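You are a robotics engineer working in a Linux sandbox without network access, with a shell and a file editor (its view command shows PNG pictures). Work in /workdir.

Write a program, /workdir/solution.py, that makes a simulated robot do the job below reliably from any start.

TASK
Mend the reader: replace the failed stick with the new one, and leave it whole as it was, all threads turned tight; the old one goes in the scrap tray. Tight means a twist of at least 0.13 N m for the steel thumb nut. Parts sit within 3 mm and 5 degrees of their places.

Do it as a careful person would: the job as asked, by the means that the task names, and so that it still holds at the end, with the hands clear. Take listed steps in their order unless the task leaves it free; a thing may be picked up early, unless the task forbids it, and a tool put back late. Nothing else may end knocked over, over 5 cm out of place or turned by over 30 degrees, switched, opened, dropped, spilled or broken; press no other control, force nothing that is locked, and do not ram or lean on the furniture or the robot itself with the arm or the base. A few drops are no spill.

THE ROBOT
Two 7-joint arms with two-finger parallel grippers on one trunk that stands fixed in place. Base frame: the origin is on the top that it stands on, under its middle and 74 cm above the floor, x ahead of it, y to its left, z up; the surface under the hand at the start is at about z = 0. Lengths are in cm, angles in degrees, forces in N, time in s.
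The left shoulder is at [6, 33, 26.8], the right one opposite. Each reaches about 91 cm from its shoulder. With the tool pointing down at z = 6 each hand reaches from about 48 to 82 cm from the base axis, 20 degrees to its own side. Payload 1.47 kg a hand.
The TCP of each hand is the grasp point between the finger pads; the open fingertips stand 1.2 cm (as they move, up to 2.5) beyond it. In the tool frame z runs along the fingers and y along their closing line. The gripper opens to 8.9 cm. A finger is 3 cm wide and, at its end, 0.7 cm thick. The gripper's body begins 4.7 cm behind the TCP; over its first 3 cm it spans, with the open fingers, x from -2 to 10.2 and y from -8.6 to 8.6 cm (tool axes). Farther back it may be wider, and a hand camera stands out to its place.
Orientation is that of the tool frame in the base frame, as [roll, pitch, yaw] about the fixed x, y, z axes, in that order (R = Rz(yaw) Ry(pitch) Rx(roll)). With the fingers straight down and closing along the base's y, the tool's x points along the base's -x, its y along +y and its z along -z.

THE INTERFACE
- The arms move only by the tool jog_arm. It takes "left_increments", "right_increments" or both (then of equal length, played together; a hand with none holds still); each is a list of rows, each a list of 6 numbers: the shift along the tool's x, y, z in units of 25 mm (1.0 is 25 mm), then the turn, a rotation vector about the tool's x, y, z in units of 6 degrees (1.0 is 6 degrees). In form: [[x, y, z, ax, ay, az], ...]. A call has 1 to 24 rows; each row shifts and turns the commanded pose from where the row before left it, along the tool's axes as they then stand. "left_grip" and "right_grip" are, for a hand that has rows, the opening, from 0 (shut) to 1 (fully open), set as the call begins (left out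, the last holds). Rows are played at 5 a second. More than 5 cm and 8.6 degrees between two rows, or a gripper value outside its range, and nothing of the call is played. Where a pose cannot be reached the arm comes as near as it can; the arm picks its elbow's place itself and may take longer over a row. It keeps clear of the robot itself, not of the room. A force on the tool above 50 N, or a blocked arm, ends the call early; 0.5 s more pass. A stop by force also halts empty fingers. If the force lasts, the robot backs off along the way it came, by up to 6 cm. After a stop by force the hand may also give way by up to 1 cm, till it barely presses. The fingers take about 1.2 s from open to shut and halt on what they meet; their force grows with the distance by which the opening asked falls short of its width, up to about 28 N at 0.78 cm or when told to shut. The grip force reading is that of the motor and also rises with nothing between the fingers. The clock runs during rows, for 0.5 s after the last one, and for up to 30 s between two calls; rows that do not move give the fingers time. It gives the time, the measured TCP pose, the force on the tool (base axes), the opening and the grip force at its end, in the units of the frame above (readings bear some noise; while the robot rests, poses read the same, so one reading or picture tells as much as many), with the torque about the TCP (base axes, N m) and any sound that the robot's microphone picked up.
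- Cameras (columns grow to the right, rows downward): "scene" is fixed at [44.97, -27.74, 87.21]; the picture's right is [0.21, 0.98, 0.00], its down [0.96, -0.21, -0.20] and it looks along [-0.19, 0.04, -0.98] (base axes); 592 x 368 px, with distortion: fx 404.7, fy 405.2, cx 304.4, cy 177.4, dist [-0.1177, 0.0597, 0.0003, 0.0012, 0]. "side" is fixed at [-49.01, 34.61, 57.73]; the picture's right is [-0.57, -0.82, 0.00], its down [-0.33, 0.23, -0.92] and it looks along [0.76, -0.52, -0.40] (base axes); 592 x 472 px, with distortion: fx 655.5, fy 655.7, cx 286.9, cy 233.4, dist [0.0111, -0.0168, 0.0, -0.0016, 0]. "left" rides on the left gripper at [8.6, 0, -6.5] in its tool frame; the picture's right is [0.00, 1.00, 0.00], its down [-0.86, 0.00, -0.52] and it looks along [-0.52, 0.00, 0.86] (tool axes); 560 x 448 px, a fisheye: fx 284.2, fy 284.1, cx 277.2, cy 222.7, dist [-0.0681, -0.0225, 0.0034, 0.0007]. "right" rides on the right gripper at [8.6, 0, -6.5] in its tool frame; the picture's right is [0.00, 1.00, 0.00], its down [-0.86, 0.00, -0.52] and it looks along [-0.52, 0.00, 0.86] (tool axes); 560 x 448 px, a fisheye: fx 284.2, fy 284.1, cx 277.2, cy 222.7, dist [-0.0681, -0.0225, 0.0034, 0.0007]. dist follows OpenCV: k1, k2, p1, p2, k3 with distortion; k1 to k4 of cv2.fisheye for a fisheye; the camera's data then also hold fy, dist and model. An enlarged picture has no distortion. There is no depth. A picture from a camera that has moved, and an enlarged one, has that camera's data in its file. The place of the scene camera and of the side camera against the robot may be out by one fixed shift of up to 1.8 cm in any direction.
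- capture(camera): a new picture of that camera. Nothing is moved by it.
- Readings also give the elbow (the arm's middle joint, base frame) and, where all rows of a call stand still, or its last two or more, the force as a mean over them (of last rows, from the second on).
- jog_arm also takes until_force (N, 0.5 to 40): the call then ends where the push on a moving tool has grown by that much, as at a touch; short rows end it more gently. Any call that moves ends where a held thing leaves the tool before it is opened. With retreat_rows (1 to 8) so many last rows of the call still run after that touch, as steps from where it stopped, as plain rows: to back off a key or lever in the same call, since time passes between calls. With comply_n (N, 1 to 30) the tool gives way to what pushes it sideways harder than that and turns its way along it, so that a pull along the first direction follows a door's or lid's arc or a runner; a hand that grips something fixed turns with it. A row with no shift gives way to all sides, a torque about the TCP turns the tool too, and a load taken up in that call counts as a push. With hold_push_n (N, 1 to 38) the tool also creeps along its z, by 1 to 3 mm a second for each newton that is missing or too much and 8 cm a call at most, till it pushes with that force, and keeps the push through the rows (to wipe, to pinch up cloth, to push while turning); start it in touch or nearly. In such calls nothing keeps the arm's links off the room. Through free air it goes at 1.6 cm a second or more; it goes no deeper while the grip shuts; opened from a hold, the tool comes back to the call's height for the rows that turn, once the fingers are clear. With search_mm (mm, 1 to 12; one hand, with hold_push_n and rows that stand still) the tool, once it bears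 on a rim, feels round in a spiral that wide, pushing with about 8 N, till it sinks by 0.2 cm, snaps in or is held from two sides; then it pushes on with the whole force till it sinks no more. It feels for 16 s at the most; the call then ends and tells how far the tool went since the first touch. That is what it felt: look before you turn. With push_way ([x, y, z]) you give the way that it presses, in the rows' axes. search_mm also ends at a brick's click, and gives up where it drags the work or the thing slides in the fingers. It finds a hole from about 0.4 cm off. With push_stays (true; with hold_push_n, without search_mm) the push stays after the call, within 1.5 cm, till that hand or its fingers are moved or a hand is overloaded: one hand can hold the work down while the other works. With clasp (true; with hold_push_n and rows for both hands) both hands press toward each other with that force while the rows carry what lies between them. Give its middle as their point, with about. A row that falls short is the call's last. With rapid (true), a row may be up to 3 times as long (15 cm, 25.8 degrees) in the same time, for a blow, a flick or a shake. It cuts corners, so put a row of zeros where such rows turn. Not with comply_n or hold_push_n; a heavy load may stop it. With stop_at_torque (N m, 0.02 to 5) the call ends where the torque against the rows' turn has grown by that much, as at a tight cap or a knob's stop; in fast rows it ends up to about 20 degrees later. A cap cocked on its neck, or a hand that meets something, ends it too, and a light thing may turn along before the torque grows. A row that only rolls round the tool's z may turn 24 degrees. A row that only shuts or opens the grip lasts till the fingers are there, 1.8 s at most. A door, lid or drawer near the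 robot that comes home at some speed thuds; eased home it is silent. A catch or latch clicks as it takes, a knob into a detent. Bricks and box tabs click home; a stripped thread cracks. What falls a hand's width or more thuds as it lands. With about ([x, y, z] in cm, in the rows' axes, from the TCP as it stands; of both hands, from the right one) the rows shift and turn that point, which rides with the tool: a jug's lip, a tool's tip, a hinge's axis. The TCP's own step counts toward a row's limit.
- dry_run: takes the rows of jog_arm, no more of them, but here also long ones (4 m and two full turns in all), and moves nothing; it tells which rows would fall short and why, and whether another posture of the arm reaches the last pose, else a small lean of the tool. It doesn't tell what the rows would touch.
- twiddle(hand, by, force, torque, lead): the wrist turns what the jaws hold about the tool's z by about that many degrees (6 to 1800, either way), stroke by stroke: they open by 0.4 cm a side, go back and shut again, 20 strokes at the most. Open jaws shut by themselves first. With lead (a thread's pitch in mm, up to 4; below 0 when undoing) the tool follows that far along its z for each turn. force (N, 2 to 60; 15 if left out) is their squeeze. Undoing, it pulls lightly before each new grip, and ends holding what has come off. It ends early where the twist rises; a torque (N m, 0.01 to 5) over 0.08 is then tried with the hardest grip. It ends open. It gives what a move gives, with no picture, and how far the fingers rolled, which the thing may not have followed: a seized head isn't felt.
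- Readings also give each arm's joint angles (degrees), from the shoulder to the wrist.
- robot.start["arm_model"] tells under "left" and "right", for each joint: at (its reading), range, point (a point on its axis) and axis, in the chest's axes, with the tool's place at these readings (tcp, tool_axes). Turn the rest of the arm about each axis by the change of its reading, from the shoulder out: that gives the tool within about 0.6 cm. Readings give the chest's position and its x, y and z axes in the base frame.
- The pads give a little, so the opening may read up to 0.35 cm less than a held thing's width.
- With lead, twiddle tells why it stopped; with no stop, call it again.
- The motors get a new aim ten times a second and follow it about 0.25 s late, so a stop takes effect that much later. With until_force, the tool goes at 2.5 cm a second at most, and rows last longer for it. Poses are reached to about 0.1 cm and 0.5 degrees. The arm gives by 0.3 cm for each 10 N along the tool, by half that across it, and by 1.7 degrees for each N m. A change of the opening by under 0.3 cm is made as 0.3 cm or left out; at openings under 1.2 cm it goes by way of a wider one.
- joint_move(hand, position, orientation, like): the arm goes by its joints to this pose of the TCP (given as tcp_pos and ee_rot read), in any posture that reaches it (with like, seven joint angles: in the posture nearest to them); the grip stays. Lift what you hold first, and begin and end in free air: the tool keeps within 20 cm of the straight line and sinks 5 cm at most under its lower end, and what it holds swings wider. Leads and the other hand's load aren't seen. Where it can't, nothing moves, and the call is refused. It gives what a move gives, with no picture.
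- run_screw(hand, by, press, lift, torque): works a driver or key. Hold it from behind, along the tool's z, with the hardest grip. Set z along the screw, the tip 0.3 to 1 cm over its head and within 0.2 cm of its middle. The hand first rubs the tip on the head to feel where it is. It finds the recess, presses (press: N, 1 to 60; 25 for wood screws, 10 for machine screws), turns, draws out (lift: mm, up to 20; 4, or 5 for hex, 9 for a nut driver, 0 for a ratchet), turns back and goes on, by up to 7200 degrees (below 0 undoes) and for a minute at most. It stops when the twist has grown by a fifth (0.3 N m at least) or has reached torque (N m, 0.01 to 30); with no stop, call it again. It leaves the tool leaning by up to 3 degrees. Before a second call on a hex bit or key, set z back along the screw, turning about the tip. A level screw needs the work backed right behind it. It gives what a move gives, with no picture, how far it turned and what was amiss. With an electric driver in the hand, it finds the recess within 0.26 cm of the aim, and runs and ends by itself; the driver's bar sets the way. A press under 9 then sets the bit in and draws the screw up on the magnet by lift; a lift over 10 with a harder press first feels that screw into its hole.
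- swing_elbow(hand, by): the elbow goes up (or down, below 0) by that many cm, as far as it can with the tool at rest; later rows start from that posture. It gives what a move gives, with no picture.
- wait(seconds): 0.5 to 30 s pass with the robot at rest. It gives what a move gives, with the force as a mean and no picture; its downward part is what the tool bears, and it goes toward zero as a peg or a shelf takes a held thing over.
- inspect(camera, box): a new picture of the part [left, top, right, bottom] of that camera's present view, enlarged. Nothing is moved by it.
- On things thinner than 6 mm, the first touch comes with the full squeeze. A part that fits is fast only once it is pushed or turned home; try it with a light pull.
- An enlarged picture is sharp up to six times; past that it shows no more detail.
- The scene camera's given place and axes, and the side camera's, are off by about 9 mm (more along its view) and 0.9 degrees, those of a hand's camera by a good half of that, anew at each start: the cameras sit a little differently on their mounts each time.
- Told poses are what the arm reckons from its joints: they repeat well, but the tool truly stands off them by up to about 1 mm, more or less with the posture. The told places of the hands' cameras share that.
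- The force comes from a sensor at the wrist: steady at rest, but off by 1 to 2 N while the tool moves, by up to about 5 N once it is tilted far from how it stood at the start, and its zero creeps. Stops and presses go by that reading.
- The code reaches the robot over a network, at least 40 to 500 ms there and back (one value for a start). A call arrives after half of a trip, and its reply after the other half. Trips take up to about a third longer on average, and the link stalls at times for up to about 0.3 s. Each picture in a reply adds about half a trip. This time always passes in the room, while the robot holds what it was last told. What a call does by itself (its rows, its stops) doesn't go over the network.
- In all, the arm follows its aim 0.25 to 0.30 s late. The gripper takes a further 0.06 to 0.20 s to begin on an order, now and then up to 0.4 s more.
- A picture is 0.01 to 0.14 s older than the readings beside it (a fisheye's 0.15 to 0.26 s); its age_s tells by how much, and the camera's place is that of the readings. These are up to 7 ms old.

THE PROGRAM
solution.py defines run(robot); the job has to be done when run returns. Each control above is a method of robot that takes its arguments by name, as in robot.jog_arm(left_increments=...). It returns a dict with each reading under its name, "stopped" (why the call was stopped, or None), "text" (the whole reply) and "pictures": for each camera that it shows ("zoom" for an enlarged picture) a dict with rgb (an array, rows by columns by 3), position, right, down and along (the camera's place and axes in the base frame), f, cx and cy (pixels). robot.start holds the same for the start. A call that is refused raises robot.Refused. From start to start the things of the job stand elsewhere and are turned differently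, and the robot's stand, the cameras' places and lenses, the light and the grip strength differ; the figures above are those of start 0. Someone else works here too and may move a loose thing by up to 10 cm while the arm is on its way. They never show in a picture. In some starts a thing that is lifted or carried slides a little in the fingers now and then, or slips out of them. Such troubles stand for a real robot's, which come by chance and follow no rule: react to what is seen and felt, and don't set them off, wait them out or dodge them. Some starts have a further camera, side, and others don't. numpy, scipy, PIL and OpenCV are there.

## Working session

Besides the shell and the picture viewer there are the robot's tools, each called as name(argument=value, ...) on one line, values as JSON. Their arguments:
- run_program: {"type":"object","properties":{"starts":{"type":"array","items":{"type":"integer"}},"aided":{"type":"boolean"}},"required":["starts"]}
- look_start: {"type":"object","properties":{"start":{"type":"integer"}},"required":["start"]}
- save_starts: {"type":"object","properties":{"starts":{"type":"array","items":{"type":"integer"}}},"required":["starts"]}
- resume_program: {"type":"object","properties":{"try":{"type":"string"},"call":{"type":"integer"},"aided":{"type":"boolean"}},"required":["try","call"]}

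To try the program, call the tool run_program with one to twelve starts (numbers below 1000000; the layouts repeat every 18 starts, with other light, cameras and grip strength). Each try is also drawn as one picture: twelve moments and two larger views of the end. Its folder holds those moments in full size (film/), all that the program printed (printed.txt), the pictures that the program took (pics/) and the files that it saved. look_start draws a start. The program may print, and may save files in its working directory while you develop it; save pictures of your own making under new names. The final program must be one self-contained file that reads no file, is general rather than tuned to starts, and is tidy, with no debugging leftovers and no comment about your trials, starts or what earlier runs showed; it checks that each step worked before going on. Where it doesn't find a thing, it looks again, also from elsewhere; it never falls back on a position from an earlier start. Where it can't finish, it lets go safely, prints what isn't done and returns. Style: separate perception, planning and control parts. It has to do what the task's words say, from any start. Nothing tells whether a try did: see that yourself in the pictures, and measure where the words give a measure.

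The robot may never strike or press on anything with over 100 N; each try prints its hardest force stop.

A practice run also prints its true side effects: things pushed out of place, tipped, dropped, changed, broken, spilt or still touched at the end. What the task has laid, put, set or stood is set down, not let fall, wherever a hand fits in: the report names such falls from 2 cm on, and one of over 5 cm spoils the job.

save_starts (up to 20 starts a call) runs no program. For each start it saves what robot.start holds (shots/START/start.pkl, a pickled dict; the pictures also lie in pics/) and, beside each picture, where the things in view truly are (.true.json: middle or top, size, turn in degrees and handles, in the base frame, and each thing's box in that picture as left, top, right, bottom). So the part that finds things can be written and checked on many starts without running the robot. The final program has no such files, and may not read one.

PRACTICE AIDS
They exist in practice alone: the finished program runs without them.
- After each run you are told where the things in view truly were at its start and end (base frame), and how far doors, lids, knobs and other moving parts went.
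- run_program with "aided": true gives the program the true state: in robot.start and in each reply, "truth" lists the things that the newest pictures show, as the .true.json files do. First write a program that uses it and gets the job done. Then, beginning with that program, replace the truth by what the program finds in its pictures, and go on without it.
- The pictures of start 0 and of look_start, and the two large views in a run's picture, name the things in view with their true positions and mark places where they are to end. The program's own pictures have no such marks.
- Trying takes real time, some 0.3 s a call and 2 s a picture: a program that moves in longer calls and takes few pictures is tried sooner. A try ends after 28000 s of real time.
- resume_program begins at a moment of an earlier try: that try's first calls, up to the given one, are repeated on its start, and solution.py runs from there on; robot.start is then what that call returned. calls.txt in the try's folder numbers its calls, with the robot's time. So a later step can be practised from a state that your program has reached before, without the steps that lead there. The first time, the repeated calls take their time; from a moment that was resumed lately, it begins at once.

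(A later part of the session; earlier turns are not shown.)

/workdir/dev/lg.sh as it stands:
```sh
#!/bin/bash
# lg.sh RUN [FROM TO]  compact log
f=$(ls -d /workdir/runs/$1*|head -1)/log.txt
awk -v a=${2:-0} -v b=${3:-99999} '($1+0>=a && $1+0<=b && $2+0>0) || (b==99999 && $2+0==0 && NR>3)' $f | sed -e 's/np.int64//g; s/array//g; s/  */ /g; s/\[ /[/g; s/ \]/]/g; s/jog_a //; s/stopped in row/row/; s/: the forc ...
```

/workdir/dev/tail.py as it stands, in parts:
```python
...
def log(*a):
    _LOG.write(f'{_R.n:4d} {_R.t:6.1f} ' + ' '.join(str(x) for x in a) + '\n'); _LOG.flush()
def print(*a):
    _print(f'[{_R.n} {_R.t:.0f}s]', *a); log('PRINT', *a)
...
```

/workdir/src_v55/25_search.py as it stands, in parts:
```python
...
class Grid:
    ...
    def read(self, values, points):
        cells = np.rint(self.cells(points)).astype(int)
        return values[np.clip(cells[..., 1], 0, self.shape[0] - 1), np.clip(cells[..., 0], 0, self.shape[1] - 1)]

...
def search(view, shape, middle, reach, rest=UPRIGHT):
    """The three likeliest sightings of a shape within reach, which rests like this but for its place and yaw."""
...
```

```bash
cd /workdir && dev/lg.sh 055_start206 357 430 | grep -v "ROUTE\|APPROACH\|TRAVEL True\|LOCATE True" | cut -c1-175 | head -90
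```

```text
 357 752.7 RATE reader left 0.86 [19.3 2.11 0] yaw -107.6 moved [0 0 0 -0.01 -0.04 0] 
 357 752.7 ===== 6 pull the plug
 357 752.7 CHOOSE_PAIR ('right', 270, 13) cpu 5.0
 358 764.5 l 14 [-0.05 -0.02 -22.01 0.03 0.03 0.02] -> [19.3, 2.09, 33.98] [179.9, 0.1, -107.6] F [-0.2, 0.3, -0.4] T [-0.07, -0.03, 0.01] w 6.01 q [50 -28 13 124 6 83 -47] 
 359 770.7 joint l 1 [0 0 0 0 0 0] -> [-35.54, 56.97, 33.95] [179.9, 0.0, 149.8] F [-0.2, 0.2, -0.3] T [-0.05, -0.02, 0.01] w 6.01 q [-139 0 -12 98 0 81 0] 
 360 773.2 l 7 [4.01 -0.01 -0.02 0.03 0 -0.06] -> [-38.98, 59.06, 34.04] [-180.0, 0.0, 149.8] F [-0.3, 0.3, -0.3] T [-0.06, -0.04, 0.01] w 6.01 
 361 775.5 r 1 [0 0 0 0 0 0] grip=0.0 -> [-39.05, -58.99, 33.92] [-179.9, 0.0, -149.9] F [0.0, -0.2, -0.3] T [0.03, 0.02, -0.01] w 0.0 
 362 778.5 r 7 [-4. 0.01 -0.04 -0.05 0 -0.03] -> [-35.62, -56.96, 33.94] [-179.9, 0.0, -149.8] F [-0.4, -0.2, -0.2] T [0.01, -0.05, -0.01] w 0.0 
 363 785.3 joint r 1 [0 0 0 0 0 0] -> [18.39, -0.69, 33.95] [180.0, 0.0, 127.5] F [-0.1, -0.6, -0.1] T [0.08, 0.0, -0.01] w 0.0 q [130 -40 -42 122 -26 90 -32] 
 364 789.2 r 14 [0.01 -5. 23.46 -17.96 -0.03 0.02] -> [17.05, -1.74, 9.96] [162.0, 0.2, 127.3] F [-0.4, -0.3, -0.1] T [0.04, -0.03, 0.0] w 0.0 q [121 -30 -51 162 -62 38 -6] 
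 365 789.2 RATE reader right 0.87 [19.38 2.06 0.01] yaw -107.7 moved [0.02 0.09 0.01 0.15 0.04 -0.11] 
 366 792.6 l 1 [0 0 0 0 0 0] grip=2.6 -> [-39.07, 58.99, 34.1] [180.0, 0.0, 150.0] F [-0.5, 0.2, -0.5] T [-0.06, -0.07, 0.0] w 2.61 
 367 795.6 l 7 [-4.01 -0.03 0.04 0 0 -0.04] -> [-35.58, 56.96, 33.99] [180.0, 0.0, 150.0] F [-0.5, 0.3, -0.3] T [-0.07, -0.07, 0.01] w 2.61 
 368 800.6 joint l 1 [0 0 0 0 0 0] -> [21.67, 7.21, 34.01] [-179.9, -0.3, 47.0] F [-0.4, 0.3, -0.4] T [-0.06, -0.04, 0.01] w 2.61 q [37 -36 16 129 9 86 96] 
 369 804.5 l 14 [4.1 -0.01 23.65 -0.19 -14.99 -0.08] -> [22.66, 8.24, 9.95] [179.8, 15.0, 47.5] F [-0.4, 0.1, -0.3] T [-0.05, -0.05, 0.02] w 2.61 q [40 -22 9 162 29 41 74] 
 370 804.5 RATE reader left 0.89 [19.31 2.06 0] yaw -107.5 moved [0.03 -0.07 0 0.18 0.09 0.19] 
 371 808.4 r 11 [-0.06 0.22 4.83 -0.15 -0.05 0.07] force=6 -> [18.44, -0.76, 5.53] [162.0, 0.2, 127.3] F [-0.3, -0.6, -0.2] T [0.08, -0.02, 0.0] w 0.0 q [124 -12 -60 161 -65 2
 372 811.0 r 9 [0.01 -0.35 1.07 -0.04 0.03 0.01] force=4 -> [18.39, -0.75, 4.68] [162.0, 0.2, 127.3] F [-0.5, -0.8, 1.0] T [0.04, -0.02, 0.0] w 0.0 STOP row 8 (right hand) tou
 373 812.5 r 3 [-0.01 -0.11 0.26 0 0 0] -> [18.39, -0.75, 4.67] [162.0, 0.0, 127.4] F [-1.9, -2.6, 9.2] T [0.02, -0.01, 0.01] w 0.0 
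 374 814.0 r 3 [-0.02 -0.13 0.25 0 0 0] -> [18.39, -0.75, 4.66] [162.0, 0.0, 127.4] F [-2.4, -5.7, 16.3] T [-0.03, -0.03, 0.01] w 0.0 
 375 815.6 r 3 [-0.06 -0.17 0.21 0 0 0] -> [18.39, -0.76, 4.64] [161.8, -0.1, 127.4] F [-2.1, -7.1, 24.6] T [-0.06, -0.05, 0.03] w 0.0 HEARD pop 
 375 815.6 BEAR (True, [('left', ([-0.1, -0.1, -0.1])), ('right', ([-1.8, -6.5, 24.8]))])
 376 815.6 RATE reader left 0.87 [19.31 2.06 0.01] yaw -107.5 moved [0 0 0.01 0.23 0.09 -0.02] 
 377 818.9 l 8 [-0.06 -0.08 3.1 -0.05 0.11 -0.08] force=6 -> [22.03, 7.68, 7.02] [179.8, 15.0, 47.5] F [-0.5, 0.2, -0.2] T [-0.05, -0.05, 0.03] w 2.61 
 378 821.5 l 8 [0 0 2.41 0.01 0.05 0.03] force=5 -> [21.63, 7.25, 4.69] [179.8, 15.0, 47.5] F [-0.5, 0.2, 0.0] T [-0.05, -0.07, 0.04] w 2.61 
 378 821.5 COME_DOWN True
 379 823.3 l 1 [0 0 0 0 0 0] grip=0.47 -> [21.63, 7.26, 4.7] [179.8, 15.0, 47.5] F [-0.8, 0.3, -0.1] T [-0.06, -0.07, 0.02] w 1.49 
 379 823.3 CLOSE_ON True
 379 823.3 JOIN_IN True
 380 824.8 l 3 [-0.04 0 -0.14 0 0 0] -> [21.63, 7.25, 4.7] [179.9, 14.9, 47.5] F [-0.8, 2.6, -2.4] T [0.04, -0.11, 0.0] w 1.49 
 381 826.4 l 3 [0 -0.04 -0.15 0 0 0] -> [21.61, 7.25, 4.71] [179.7, 14.6, 47.6] F [1.1, -0.7, -10.2] T [0.01, -0.21, 0.06] w 1.49 
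 382 827.9 l 3 [-0.02 0.05 -0.14 0 0 0] -> [21.59, 7.26, 4.72] [179.7, 14.5, 47.6] F [1.8, -1.0, -13.5] T [0.04, -0.25, 0.08] w 1.49 
 383 829.5 l 3 [-0.02 0.07 -0.14 0 0 0] -> [21.61, 7.26, 4.72] [179.9, 14.5, 47.6] F [-1.6, 0.0, -16.1] T [0.12, -0.21, 0.03] w 1.49 HEARD snap 
 383 829.5 URGE (True, [('left', ([-1.1, -0.2, -15.9])), ('right', ([-1.7, -5.9, 24.6]))])
 384 830.7 l 7 [-0.32 -0.08 -1.01 -0.02 -0.09 -0.04] force=8 -> [22.07, 6.94, 5.41] [179.0, 14.6, 47.5] F [0.9, 2.1, 8.9] T [-0.08, -0.06, 0.01] w 0.4 HEARD pop STOP row 2 (ri
 385 832.2 l 3 [0 0 -0.42 0 0 0] -> [21.93, 7.08, 5.49] [179.4, 14.7, 47.6] F [-0.4, 0.3, 3.0] T [-0.09, -0.03, 0.02] w 0.0 
 386 833.6 r 2 [0.01 -0.01 -0.03 -0.1 0 0] -> [18.39, -0.73, 4.71] [161.9, 0.0, 127.3] F [-0.7, 0.4, 1.6] T [0.05, -0.05, 0.01] w 0.0 
 387 835.1 l 1 [0 0 0 0 0 0] grip=2.6 -> [21.75, 7.29, 5.26] [179.9, 14.5, 47.8] F [-0.5, 0.1, -0.2] T [-0.04, -0.06, 0.03] w 2.61 
 388 837.5 l 7 [0 0 -8. 0 0 0] -> [23.08, 8.79, 12.99] [179.9, 14.5, 47.8] F [-0.6, -0.1, -0.3] T [-0.02, -0.07, 0.02] w 2.61 q [37 -27 10 160 26 48 76] 
 389 839.8 r 7 [0 0 -8. 0 0 0] -> [16.35, -2.38, 12.22] [161.9, -0.1, 127.2] F [-0.1, -0.2, -0.1] T [0.02, 0.0, -0.03] w 0.0 q [118 -37 -46 163 -58 45 -8] 
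 390 844.3 r 14 [0.02 3.79 -21.36 18.1 -0.1 -0.02] -> [16.33, -2.35, 34.06] [179.7, 0.1, 127.3] F [-0.7, -0.2, -0.2] T [0.02, -0.09, -0.02] w 0.0 q [128 -42 -38 125 -25 91 -29
 391 852.7 joint r 1 [0 0 0 0 0 0] -> [-35.55, -56.96, 33.95] [179.9, 0.0, -150.2] F [-0.4, -0.4, -0.2] T [0.04, -0.03, -0.02] w 0.0 q [-143 0 -7 98 0 82 0] 
 392 855.2 r 7 [4.01 -0.02 -0.02 0.03 0 -0.06] -> [-39.05, -59.08, 33.98] [179.9, 0.0, -150.2] F [-0.5, -0.1, 0.0] T [0.01, -0.05, -0.01] w 0.0 
 392 855.2 CHOOSE_PAIR ('right', 270, 13) cpu 5.8
 393 865.5 l 14 [-3.04 0.38 -20.72 0.1 14.5 0.01] -> [23.17, 8.46, 33.94] [179.9, -0.1, 47.6] F [-0.3, 0.2, -0.3] T [-0.06, -0.04, 0.01] w 2.61 q [33 -37 16 130 9 86 92] 
 394 871.2 joint l 1 [0 0 0 0 0 0] -> [-35.6, 56.98, 33.99] [-179.9, 0.1, 149.9] F [-0.5, 0.3, -0.3] T [-0.08, -0.06, 0.01] w 2.61 q [-139 0 -11 98 0 82 0] 
 395 873.6 l 7 [3.99 0 -0.01 -0.03 0.03 -0.03] -> [-39.04, 58.99, 34.01] [-179.9, 0.1, 149.9] F [-0.5, 0.1, -0.5] T [-0.04, -0.07, 0.01] w 2.61 
 396 874.7 r 1 [0 0 0 0 0 0] grip=0.0 -> [-39.03, -59.07, 33.98] [179.9, 0.0, -150.2] F [-0.4, -0.1, 0.1] T [0.0, -0.04, -0.02] w 0.0 
 397 877.7 r 7 [-4.02 -0.01 -0.01 0.05 0 0.1] -> [-35.49, -56.99, 34.03] [179.9, 0.0, -150.2] F [-0.3, -0.3, 0.1] T [0.03, -0.03, -0.02] w 0.0 
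 398 884.5 joint r 1 [0 0 0 0 0 0] -> [18.39, -0.72, 33.92] [179.9, 0.0, 127.7] F [-0.4, -0.3, 0.2] T [0.03, -0.04, 0.0] w 0.0 q [126 -38 -40 122 -23 88 -35] 
 399 888.4 r 14 [0.04 -5.09 23.43 -18.18 -0.17 0.05] -> [16.89, -1.83, 9.95] [162.0, 0.0, 127.3] F [-0.5, -0.1, 0.4] T [-0.01, -0.04, -0.01] w 0.0 q [115 -28 -46 163 -58 35 -9
 400 888.4 RATE reader right 0.83 [19.35 2.03 0] yaw -108.0 moved [0.01 0.05 0 0.16 0.04 -0.45] 
 401 890.4 l 1 [0 0 0 0 0 0] grip=2.6 -> [-39.03, 58.99, 34.0] [-179.9, 0.1, 149.9] F [-0.5, 0.3, -0.5] T [-0.07, -0.07, 0.01] w 2.61 
 402 893.6 l 7 [-4. 0.01 0.01 -0.05 0.05 0.05] -> [-35.59, 57.01, 33.97] [-179.9, 0.1, 149.9] F [-0.6, 0.4, -0.3] T [-0.09, -0.09, 0.01] w 2.61 
 403 898.5 joint l 1 [0 0 0 0 0 0] -> [21.68, 7.14, 34.02] [-179.8, -0.2, 47.2] F [-0.5, 0.3, -0.3] T [-0.06, -0.05, 0.02] w 2.61 q [37 -36 15 129 9 86 96] 
 404 902.3 l 14 [4.13 0.01 23.66 -0.16 -14.96 0.07] -> [22.69, 8.22, 9.95] [179.8, 15.0, 47.1] F [-0.3, 0.2, -0.2] T [-0.07, -0.03, 0.04] w 2.61 q [41 -22 8 162 28 41 74] 
 405 902.3 RATE reader left 0.78 [19.33 2.02 0.02] yaw -107.8 moved [0.02 -0.02 0.02 0.13 0.06 0.18] 
 406 906.3 r 11 [-0.04 0.26 4.85 0.02 -0.14 0.37] force=6 -> [18.45, -0.7, 5.43] [162.0, 0.0, 127.3] F [-0.5, -0.1, 0.1] T [0.0, -0.05, -0.02] w 0.0 q [116 -10 -52 161 -62 17 
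 407 908.8 r 9 [0 -0.37 1.04 -0.04 -0.06 0.07] force=4 -> [18.35, -0.71, 4.72] [162.0, 0.0, 126.8] F [-0.9, -0.5, 1.9] T [-0.05, -0.01, -0.03] w 0.0 STOP row 8 (right hand) to
 408 910.3 r 3 [-0.01 -0.11 0.26 0 0 0] -> [18.34, -0.72, 4.7] [161.9, -0.1, 126.9] F [-1.9, -1.4, 8.7] T [-0.1, -0.02, -0.02] w 0.0 
 409 911.9 r 3 [-0.02 -0.12 0.25 0 0 0] -> [18.24, -0.77, 4.64] [162.0, 0.0, 126.9] F [-3.0, -4.6, 15.1] T [-0.16, -0.01, -0.04] w 0.0 
 410 913.5 r 3 [-0.04 -0.16 0.23 0 0 0] -> [18.26, -0.68, 4.58] [161.8, -0.2, 126.9] F [-1.7, -4.3, 19.2] T [-0.11, -0.08, -0.01] w 0.03 HEARD pop 
 410 913.5 BEAR (True, [('left', ([0.2, 0.1, 0])), ('right', ([-1.2, -4.2, 19.1]))])
 411 913.5 RATE reader left 0.69 [19.35 2.01 0.02] yaw -107.8 moved [0.01 0.02 0.02 0.24 0.02 0] 
 412 916.9 l 8 [-0.05 -0.03 3.09 -0.09 0.05 -0.13] force=6 -> [22.09, 7.63, 6.97] [179.8, 15.0, 47.1] F [-0.5, 0.2, -0.2] T [-0.06, -0.05, 0.04] w 2.61 
 413 919.2 l 7 [-0.01 0 2.4 -0.01 0.04 -0.01] force=5 -> [21.68, 7.14, 4.68] [179.8, 14.9, 47.1] F [-0.4, 0.2, -0.3] T [-0.05, -0.04, 0.03] w 2.61 
 413 919.2 COME_DOWN True
 414 920.9 l 1 [0 0 0 0 0 0] grip=0.47 -> [21.68, 7.15, 4.68] [179.7, 14.9, 47.1] F [-0.4, 0.2, -0.2] T [-0.05, -0.03, 0.03] w 1.45 
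 414 920.9 CLOSE_ON True
 414 920.9 JOIN_IN True
 415 922.5 l 3 [-0.04 0 -0.14 0 0 0] -> [21.67, 7.15, 4.79] [179.7, 14.9, 47.1] F [-0.5, 0.3, -0.3] T [-0.07, -0.06, 0.04] w 1.45 
 416 924.0 l 3 [-0.04 0 -0.14 0 0 0] -> [21.67, 7.15, 4.97] [179.7, 14.9, 47.1] F [-0.5, 0.3, -0.1] T [-0.06, -0.06, 0.04] w 1.45 
 417 925.6 l 3 [-0.04 0 -0.14 0 0 0] -> [21.71, 7.14, 5.08] [179.7, 14.9, 47.1] F [-0.6, 0.2, -0.2] T [-0.06, -0.07, 0.04] w 1.45 
 418 927.2 l 3 [-0.04 0 -0.13 0 0 0] -> [21.69, 7.13, 5.28] [179.7, 14.9, 47.1] F [-0.6, 0.2, -0.5] T [-0.06, -0.07, 0.04] w 1.45 
 419 928.7 l 3 [-0.04 0 -0.13 0 0 0] -> [21.67, 7.14, 5.38] [179.7, 14.9, 47.1] F [-0.5, 0.2, -0.4] T [-0.05, -0.06, 0.03] w 1.45 
 420 930.2 l 3 [-0.04 0 -0.13 0 0 0] -> [21.66, 7.15, 5.49] [179.7, 14.9, 47.1] F [-0.6, 0.2, -0.3] T [-0.05, -0.07, 0.03] w 1.45 
 421 931.8 l 3 [-0.04 0 -0.13 0 0 0] -> [21.68, 7.15, 5.7] [179.7, 14.9, 47.1] F [-0.5, 0.1, -0.3] T [-0.05, -0.05, 0.03] w 1.45 
 422 933.4 l 3 [-0.04 0 -0.13 0 0 0] -> [21.66, 7.13, 5.78] [179.7, 14.9, 47.1] F [-0.5, 0.3, -0.3] T [-0.08, -0.05, 0.03] w 1.45 
 423 934.9 l 3 [-0.04 0 -0.14 0 0 0] -> [21.68, 7.13, 6.0] [179.7, 14.9, 47.1] F [-0.6, 0.2, -0.4] T [-0.06, -0.07, 0.03] w 1.45 
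 423 934.9 URGE (np.True_, [('left', ([-0.1, 0 , -0.2])), ('right', ([-1.1, -3.9, 18.9]))])
 424 936.4 l 3 [-0.07 0.02 -0.34 -0.06 -0.01 0.02] force=8 -> [21.69, 7.03, 6.34] [179.7, 14.9, 47.1] F [-0.6, 0.2, -0.2] T [-0.05, -0.07, 0.03] w 1.45 
 425 937.8 l 2 [-0.09 0.09 -0.04 0 0 0] -> [21.74, 6.96, 6.42] [179.7, 14.9, 47.1] F [-0.5, 0.4, -0.3] T [-0.09, -0.06, 0.03] w 1.45 
 426 939.5 r 4 [0.16 0.3 -0.61 -0.3 0.22 -0.03] -> [18.35, -0.72, 4.68] [161.3, -0.1, 126.9] F [0.0, 1.0, 1.8] T [0.03, -0.03, -0.01] w 0.0 
 427 941.9 r 7 [-0.09 0.04 -8.08 -0.4 -0.09 -0.03] -> [16.32, -2.34, 12.24] [161.3, 0.0, 126.9] F [-0.6, 0.0, 0.1] T [-0.01, -0.07, -0.02] w 0.0 q [114 -35 -41 164 -55 42 -10]
 428 946.3 r 14 [-0.04 3.88 -21.3 18.7 -0.07 -0.02] -> [16.23, -2.36, 34.04] [179.9, 0.2, 127.1] F [-0.2, -0.1, 0.0] T [0.01, -0.03, -0.02] w 0.0 q [124 -40 -36 125 -22 90 -31
 429 954.3 joint r 1 [0 0 0 0 0 0] -> [-35.59, -56.98, 33.99] [-179.9, 0.1, -149.9] F [-0.7, -0.1, -0.1] T [0.0, -0.08, -0.02] w 0.0 q [-139 0 -11 98 0 82 0] 
 430 956.7 r 7 [4. -0.01 -0.01 -0.03 0.03 0.03] -> [-39.02, -58.99, 34.02] [-179.9, 0.1, -149.9] F [-0.3, 0.2, 0.1] T [-0.02, -0.03, -0.02] w 0.0 
 430 956.7 ===== 7 put the plug aside
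```

```bash
cd /workdir && R=runs/055_start207; python3 dev/mont.py dev/m.png 3 560x448 $R/o_0715.jpg $R/o_0732.jpg $R/o_0752.jpg $(ls $R/o_098*.jpg $R/o_087*.jpg | tail -3); dev/lg.sh 055_start207 694 716 | grep -v "ROUTE\|APPROACH" | cut -c1-165; sed -n 1,30p src/10_parts.py
```

```text
 694 1454.4 RATE reader right 0.91 [22.04 -12.83 -0.03] yaw -51.8 moved [0.08 0.07 -0.03 0 0.03 0.58] 
 694 1454.4 LOCATE True
 695 1454.4 REFIT hood on right True rating 0.96 moved [0 0 -0.04 -0.01 0.06 -0.1] 
 696 1458.5 r 11 [-0.04 -6.9 -0.13 0.05 0.03 -0.6] -> [22.03, -12.75, 8.94] [-179.8, -0.5, 128.1] F [0.1, -0.8, -0.6] T [0.12, 0.01, -0.01] w 4.79 q [46 -29 6 169 6 
 697 1459.9 r 3 [-0.02 -0.01 1.34 -0.06 -0.09 -0.05] -> [22.03, -12.77, 7.67] [180.0, -0.1, 128.1] F [0.3, -0.8, -0.5] T [0.12, 0.03, 0.0] w 4.79 
 698 1462.9 r 11 [0 0 0.88 0 0 0] force=4.5 -> [21.99, -12.76, 6.77] [180.0, 0.0, 128.1] F [-0.1, -1.2, -0.3] T [0.1, 0.06, -0.06] w 4.79 
 698 1462.9 THREAD_ON True
 699 1465.1 r 9 [0 0 0.88 0 0 0] force=7 -> [21.97, -12.77, 6.37] [180.0, 0.0, 128.1] F [-0.7, -1.3, 0.2] T [0.08, -0.03, -0.06] w 4.79 STOP row 7 (right hand) touch
 700 1466.4 wait ([-0.5, 0.1, -1.0], [-0.01, -0.06, 0.02]) ([-0.8, -1.4, -0.2], [0.14, -0.04, -0.03]) 
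 700 1466.4 SLIDE_ON False
 701 1467.8 r 3 [0 0 -2.5 0 0 0] -> [22.01, -12.75, 8.89] [180.0, -0.1, 128.1] F [0.3, -1.1, -0.9] T [0.17, 0.04, -0.01] w 4.79 
 701 1467.8 MOVE_PART False cpu 2.8
 702 1471.0 r 11 [-0.05 7.01 -0.11 0.01 0.16 -0.16] -> [27.59, -8.45, 8.97] [179.7, -0.3, 128.1] F [-0.4, -1.0, -0.9] T [0.14, -0.08, -0.01] w 4.79 q [43 -13 6 157 3
 702 1471.0 TRAVEL True
 703 1471.0 RATE reader right 0.93 [22.03 -12.81 -0.02] yaw -51.9 moved [-0.02 0 -0.02 -0.02 0.05 -0.03] 
 703 1471.0 LOCATE True
 704 1471.0 REFIT hood on right True rating 0.93 moved [0 0 -0.36 0.02 -0.08 -0.02] 
 705 1475.1 r 11 [0.02 -7.02 -0.39 0.08 -0.11 -0.04] -> [22.11, -12.82, 9.34] [-179.9, -0.5, 128.6] F [0.1, -0.9, -0.8] T [0.13, 0.01, -0.01] w 4.79 q [46 -30 6 169 
 706 1476.5 r 3 [0.02 -0.02 1.35 -0.03 -0.11 0.1] -> [22.04, -12.82, 8.05] [179.8, -0.1, 128.5] F [-0.2, -1.0, -0.8] T [0.14, -0.03, -0.01] w 4.79 
 707 1479.0 r 12 [0 0 0.9 0 0 0] force=4.5 -> [22.06, -12.82, 7.6] [179.8, 0.1, 128.2] F [-1.0, -2.1, 1.2] T [-0.01, -0.11, -0.1] w 4.79 STOP row 9 (right hand) touc
 708 1480.4 wait ([-0.7, 0.2, -1.0], [-0.04, -0.08, 0.01]) ([-1.1, -2.4, 0.5], [-0.03, -0.06, -0.14]) 
 709 1485.0 r 19 [0 0 0.2 0 0 0] -> [22.02, -12.81, 7.44] [179.7, -0.2, 128.3] F [0.3, -1.0, -0.6] T [0.14, 0.03, -0.01] w 4.79 
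 710 1486.2 r 2 [0.03 -0.03 -0.04 -0.1 0.3 -0.1] -> [22.04, -12.81, 7.43] [179.9, -0.7, 128.3] F [0.1, -0.8, -0.7] T [0.13, 0.0, -0.01] w 4.79 
 711 1487.9 r 5 [0 0 0.28 0 0 0] force=4.5 -> [22.03, -12.81, 7.17] [179.9, -0.7, 128.3] F [-0.1, -1.0, -0.8] T [0.14, -0.03, -0.01] w 4.79 
 711 1487.9 THREAD_ON True
 712 1490.5 r 9 [-0.01 0 0.92 0 0 0] force=7 -> [22.04, -12.71, 6.36] [180.0, -0.1, 128.3] F [-0.8, -0.9, 3.3] T [-0.05, -0.05, -0.03] w 4.79 
 712 1490.5 SLIDE_ON True
 713 1492.3 r 1 [0 0 0 0 0 0] grip=6.2 -> [22.03, -12.73, 6.36] [180.0, -0.1, 128.3] F [0.4, -0.6, -0.2] T [0.09, 0.04, -0.01] w 6.19 
 714 1494.0 r 5 [0.02 0.01 -4.5 0 0 0] -> [22.0, -12.82, 10.77] [179.8, -0.8, 128.3] F [0.0, -0.7, -0.6] T [0.1, -0.02, -0.01] w 6.19 
 715 1494.0 RATE reader right 0.74 [22.05 -12.81 0] yaw -51.9 moved [0.01 0.02 0 -0.29 -0.03 -0.01] 
 715 1494.0 LOCATE True
 716 1494.0 REFIT hood on reader True rating 0.96 moved [0 -0.01 0.01 -0.04 0 0.03] 
 716 1494.0 CONFIRM True
 716 1494.0 MOVE_PART True cpu 1.0
 716 1494.0 ===== 15 put the first nut on
 716 1494.0 CHOOSE_VISIT ('left', (3))
# ======================================================================================
# Part models.  Each part's frame lies under its middle, x along it; the reader's x
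# points to the socket.
# ======================================================================================

STUD_X, STUD_TOP, PLATE_TOP = 8.0, 3.9, 1.2
NUTS = ("first nut", "second nut")
SEATS = {"old stick": shift(0.6, 0, 1.4), "new stick": shift(0.6, 0, 1.4), "plug": shift(-4.2, 0, 1.62),
         "heat sink": shift(z=2.2), "hood": shift(z=2.6),
         "first nut": shift(-STUD_X, 0, 2.9), "second nut": shift(STUD_X, 0, 2.9)}
THREAD_LENGTH = 0.5     # a nut that has run off its thread rests this much above its seat
PLUG_PROUD = 0.16       # a plug that has not snapped in stands this much above its seat
STICK_TRAVEL = 0.57     # a stick lifts out this far behind its seat
NUT_HEIGHT, STICK_HEIGHT, PLUG_HEIGHT, PIN_LENGTH, TRAY_FLOOR = 1.1, 0.8, 1.225, 0.8, 0.4


class Shape:
    """What the cameras can see of a part: edges, round rods, solids and coloured spots.

    face: the height of the face by which it is best known from above.
    repeat: the turn after which it looks the same, 0 for a round part.
    echoes: shifts along x that bring some of its edges onto others.
    telltales: the colours without which it is something else.
    """

    def __init__(self, face, repeat, spacing=0.2, echoes=(), telltales=()):
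        self.face, self.repeat, self.spacing, self.echoes, self.telltales = face, repeat, spacing, echoes, telltales
        self.points, self.tangents, self.weights = np.zeros((0, 3)), np.zeros((0, 3)), np.zeros(0)
        self.rods, self.blocks, self.solids, self.spots = [], [], [], {}
```

View /workdir/dev/m.png

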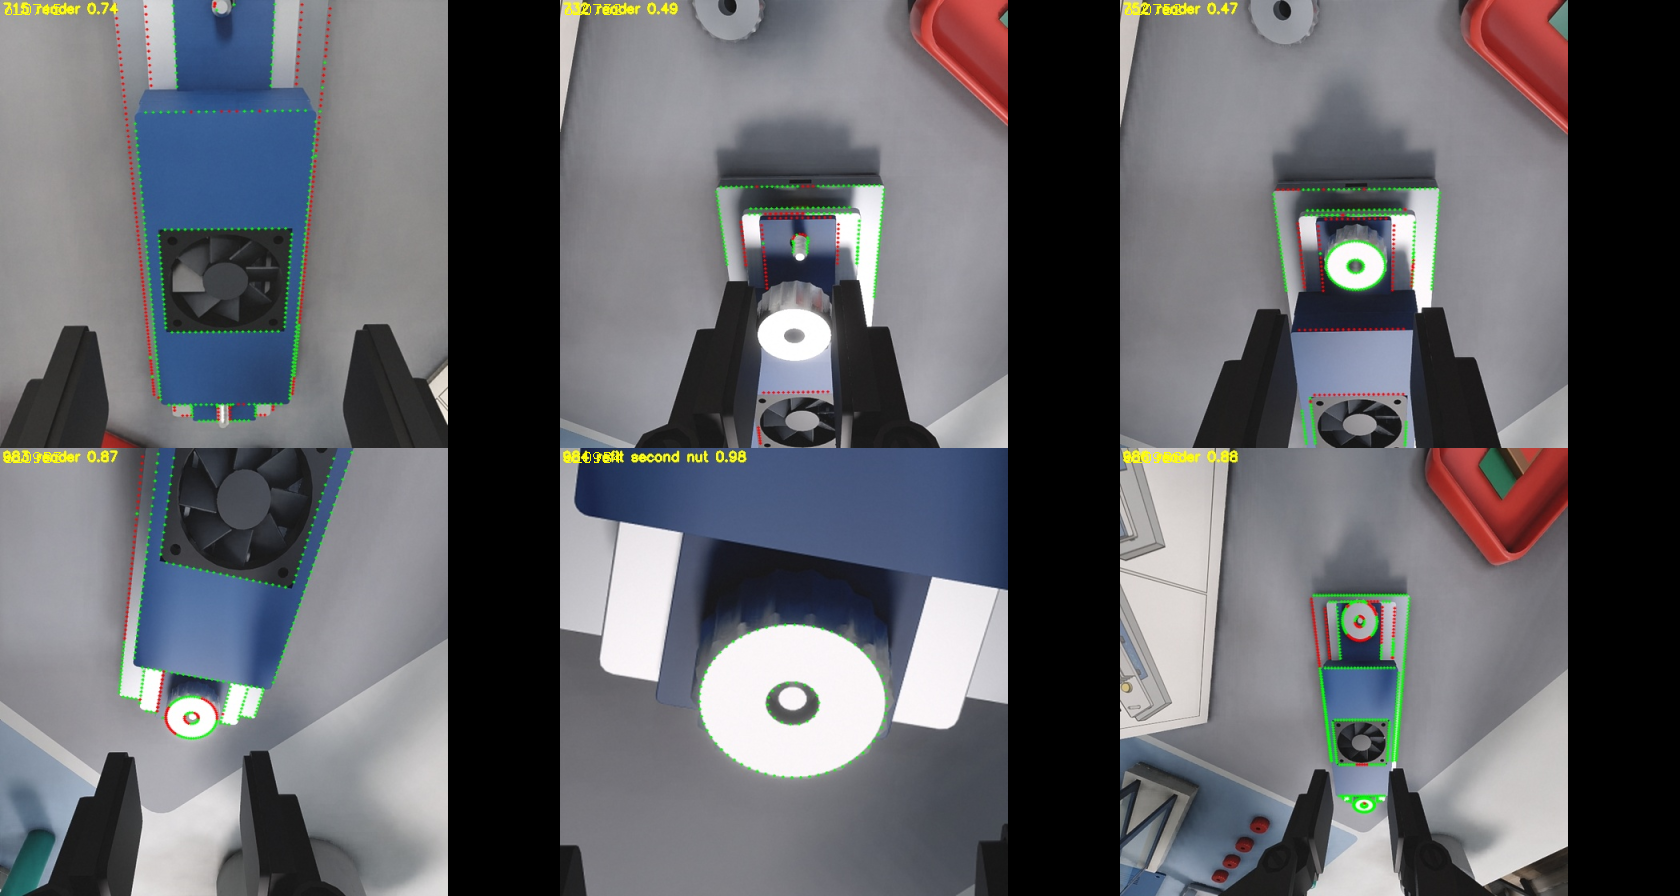

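```bash
cd /workdir && cat > dev/lowrate.py <<'E'
import glob,re,sys,collections
rows=[]
for d in sorted(glob.glob('runs/05[0-9]_start*')):
    try: L=open(d+'/log.txt').read().splitlines()
    except: continue
    step=None; first=None
    for l in L:
        m=re.search(r'===== (\d+)',l)
        if m: step=int(m.group(1)); first=None
        m=re.search(r'RATE (.*?) (left|right) (\d\.\d\d) .*moved \[([^\]]*)\]',l)
        if m and first is None: first=(float(m.group(3)),m.group(1),d[5:],step,l.split()[0],max(abs(float(x)) for x in m.group(4).split()[:2]))
        if 'jog_a' in l or 'joint' in l and 'APPROACH' not in l:
            if 'LOCATE' not in l and first and 0: first=None
        m=re.search(r'LOCATE (\w+)',l)
        if m:
            if first and step: rows.append(first+(m.group(1),))
            first=None
        if 'TRAVEL' in l: first=None
rows.sort()
print(len(rows))
for r in [r for r in rows if r[0]<0.6][:40]: print(r)
E
python3 dev/lowrate.py
```

```text
3033
(0.0, 'hood', '053_start184', 14, '1203', 0.69, 'MOVED')
(0.0, 'new stick', '050_start159', 10, '521', 0.92, 'MOVED')
(0.0, 'new stick', '051_start165', 10, '465', 0.71, 'MOVED')
(0.0, 'new stick', '055_start201', 10, '463', 1.08, 'MOVED')
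(0.0, 'new stick', '055_start204', 10, '491', 0.93, 'MOVED')
(0.0, 'new stick', '055_start207', 10, '554', 0.63, 'MOVED')
(0.01, 'hood', '051_start163', 14, '563', 0.41, 'MOVED')
(0.04, 'hood', '055_start206', 14, '620', 0.16, 'MOVED')
(0.13, 'heat sink', '051_start133', 13, '555', 0.85, 'MOVED')
(0.13, 'new stick', '054_start193', 10, '470', 0.68, 'MOVED')
(0.17, 'new stick', '053_start185', 10, '457', 0.86, 'MOVED')
(0.21, 'heat sink', '051_start162', 4, '369', 0.95, 'MOVED')
(0.4, 'reader', '051_start171', 14, '574', 0.04, 'MOVED')
(0.43, 'second nut', '054_start192', 7, '514', 0.85, 'True')
(0.44, 'second nut', '054_start192', 7, '422', 0.92, 'True')
(0.47, 'reader', '053_start186', 15, '628', 0.03, 'True')
(0.47, 'reader', '053_start186', 16, '635', 0.02, 'True')
(0.47, 'reader', '055_start207', 15, '744', 0.06, 'True')
(0.47, 'reader', '055_start207', 16, '752', 0.01, 'True')
(0.49, 'reader', '055_start207', 15, '732', 0.1, 'True')
(0.49, 'second nut', '054_start192', 7, '468', 0.89, 'True')
(0.51, 'new stick', '050_start161', 10, '462', 0.17, 'True')
(0.51, 'reader', '055_start207', 11, '585', 0.07, 'True')
(0.52, 'reader', '054_start197', 8, '399', 0.02, 'True')
(0.53, 'reader', '055_start207', 16, '855', 0.02, 'True')
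(0.54, 'reader', '050_start133', 8, '397', 0.0, 'True')
(0.54, 'reader', '051_start133', 8, '386', 0.01, 'True')
(0.54, 'reader', '051_start171', 15, '613', 0.0, 'True')
(0.54, 'reader', '051_start175', 8, '395', 0.01, 'True')
(0.55, 'reader', '051_start171', 16, '620', 0.0, 'True')
(0.55, 'reader', '054_start190', 4, '322', 0.03, 'True')
(0.56, 'reader', '054_start188', 11, '545', 0.03, 'True')
(0.57, 'reader', '053_start186', 8, '388', 0.01, 'True')
(0.57, 'reader', '054_start216', 11, '584', 0.04, 'True')
(0.58, 'reader', '050_start150', 17, '829', 0.03, 'True')
(0.58, 'reader', '051_start171', 14, '584', 0.03, 'True')
(0.58, 'tray', '050_start141', 9, '492', 0.58, 'True')
(0.58, 'tray', '050_start159', 9, '494', 0.64, 'True')
(0.59, 'reader', '054_start188', 13, '591', 0.04, 'True')
(0.59, 'reader', '055_start202', 15, '616', 0.06, 'True')
```

```bash
cd /workdir && cat > dev/give.py <<'E'
import glob,re,numpy as np
from scipy.spatial.transform import Rotation as R
X=[];Y=[];N=[];pops=0;n=0
num=lambda s:[float(v) for v in re.split(r'[ ,]+',s.strip())]
for d in sorted(glob.glob('runs/05[3-5]_start*')):
    L=open(d+'/log.txt').read().splitlines(); step=0
    for i,l in enumerate(L):
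        m=re.search(r'===== (\d+)',l)
        if m: step=int(m.group(1))
        if ' BEAR (True' in l and step in (6,8,11):
            seq=[];j=i-1
            while True:
                m=re.search(r'jog_a ([lr]) (\d+) \[([^\]]*)\](.*?)-> \[[^\]]*\] \[([^\]]*)\] F \[([^\]]*)\]',L[j])
                if not m: break
                seq.append((num(m.group(3))[:3],num(m.group(5)),num(m.group(6)),'HEARD' in L[j]))
                if m.group(2)!='3' or 'force' in m.group(4): break
                j-=1
            seq=seq[::-1]
            if len(seq)<4: continue
            n+=1; N.append(len(seq)-1)
            if any(s[3] for s in seq): pops+=1; print(d,step,'sound in bear'); continue
            for a,b in zip(seq[:3],seq[1:4]):
                Rm=R.from_euler('xyz',b[1],degrees=True).as_matrix()
                X.append(b[0]); Y.append(-(np.array(b[2])-a[2])@Rm)
X=np.array(X);Y=np.array(Y)
K=np.linalg.lstsq(X,Y,rcond=None)[0]; print(n,pops,np.mean(N),max(N)); print(K.round(1)); print((1/np.diag(K)).round(4))
E
python3 dev/give.py
```

```text
runs/055_start206 6 sound in bear
runs/055_start206 6 sound in bear
108 2 7.268518518518518 11
[[26.5 -9.8  0.4]
 [ 7.  25.5 -1. ]
 [-4.  -2.3 26.8]]
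[0.0378 0.0393 0.0373]
```

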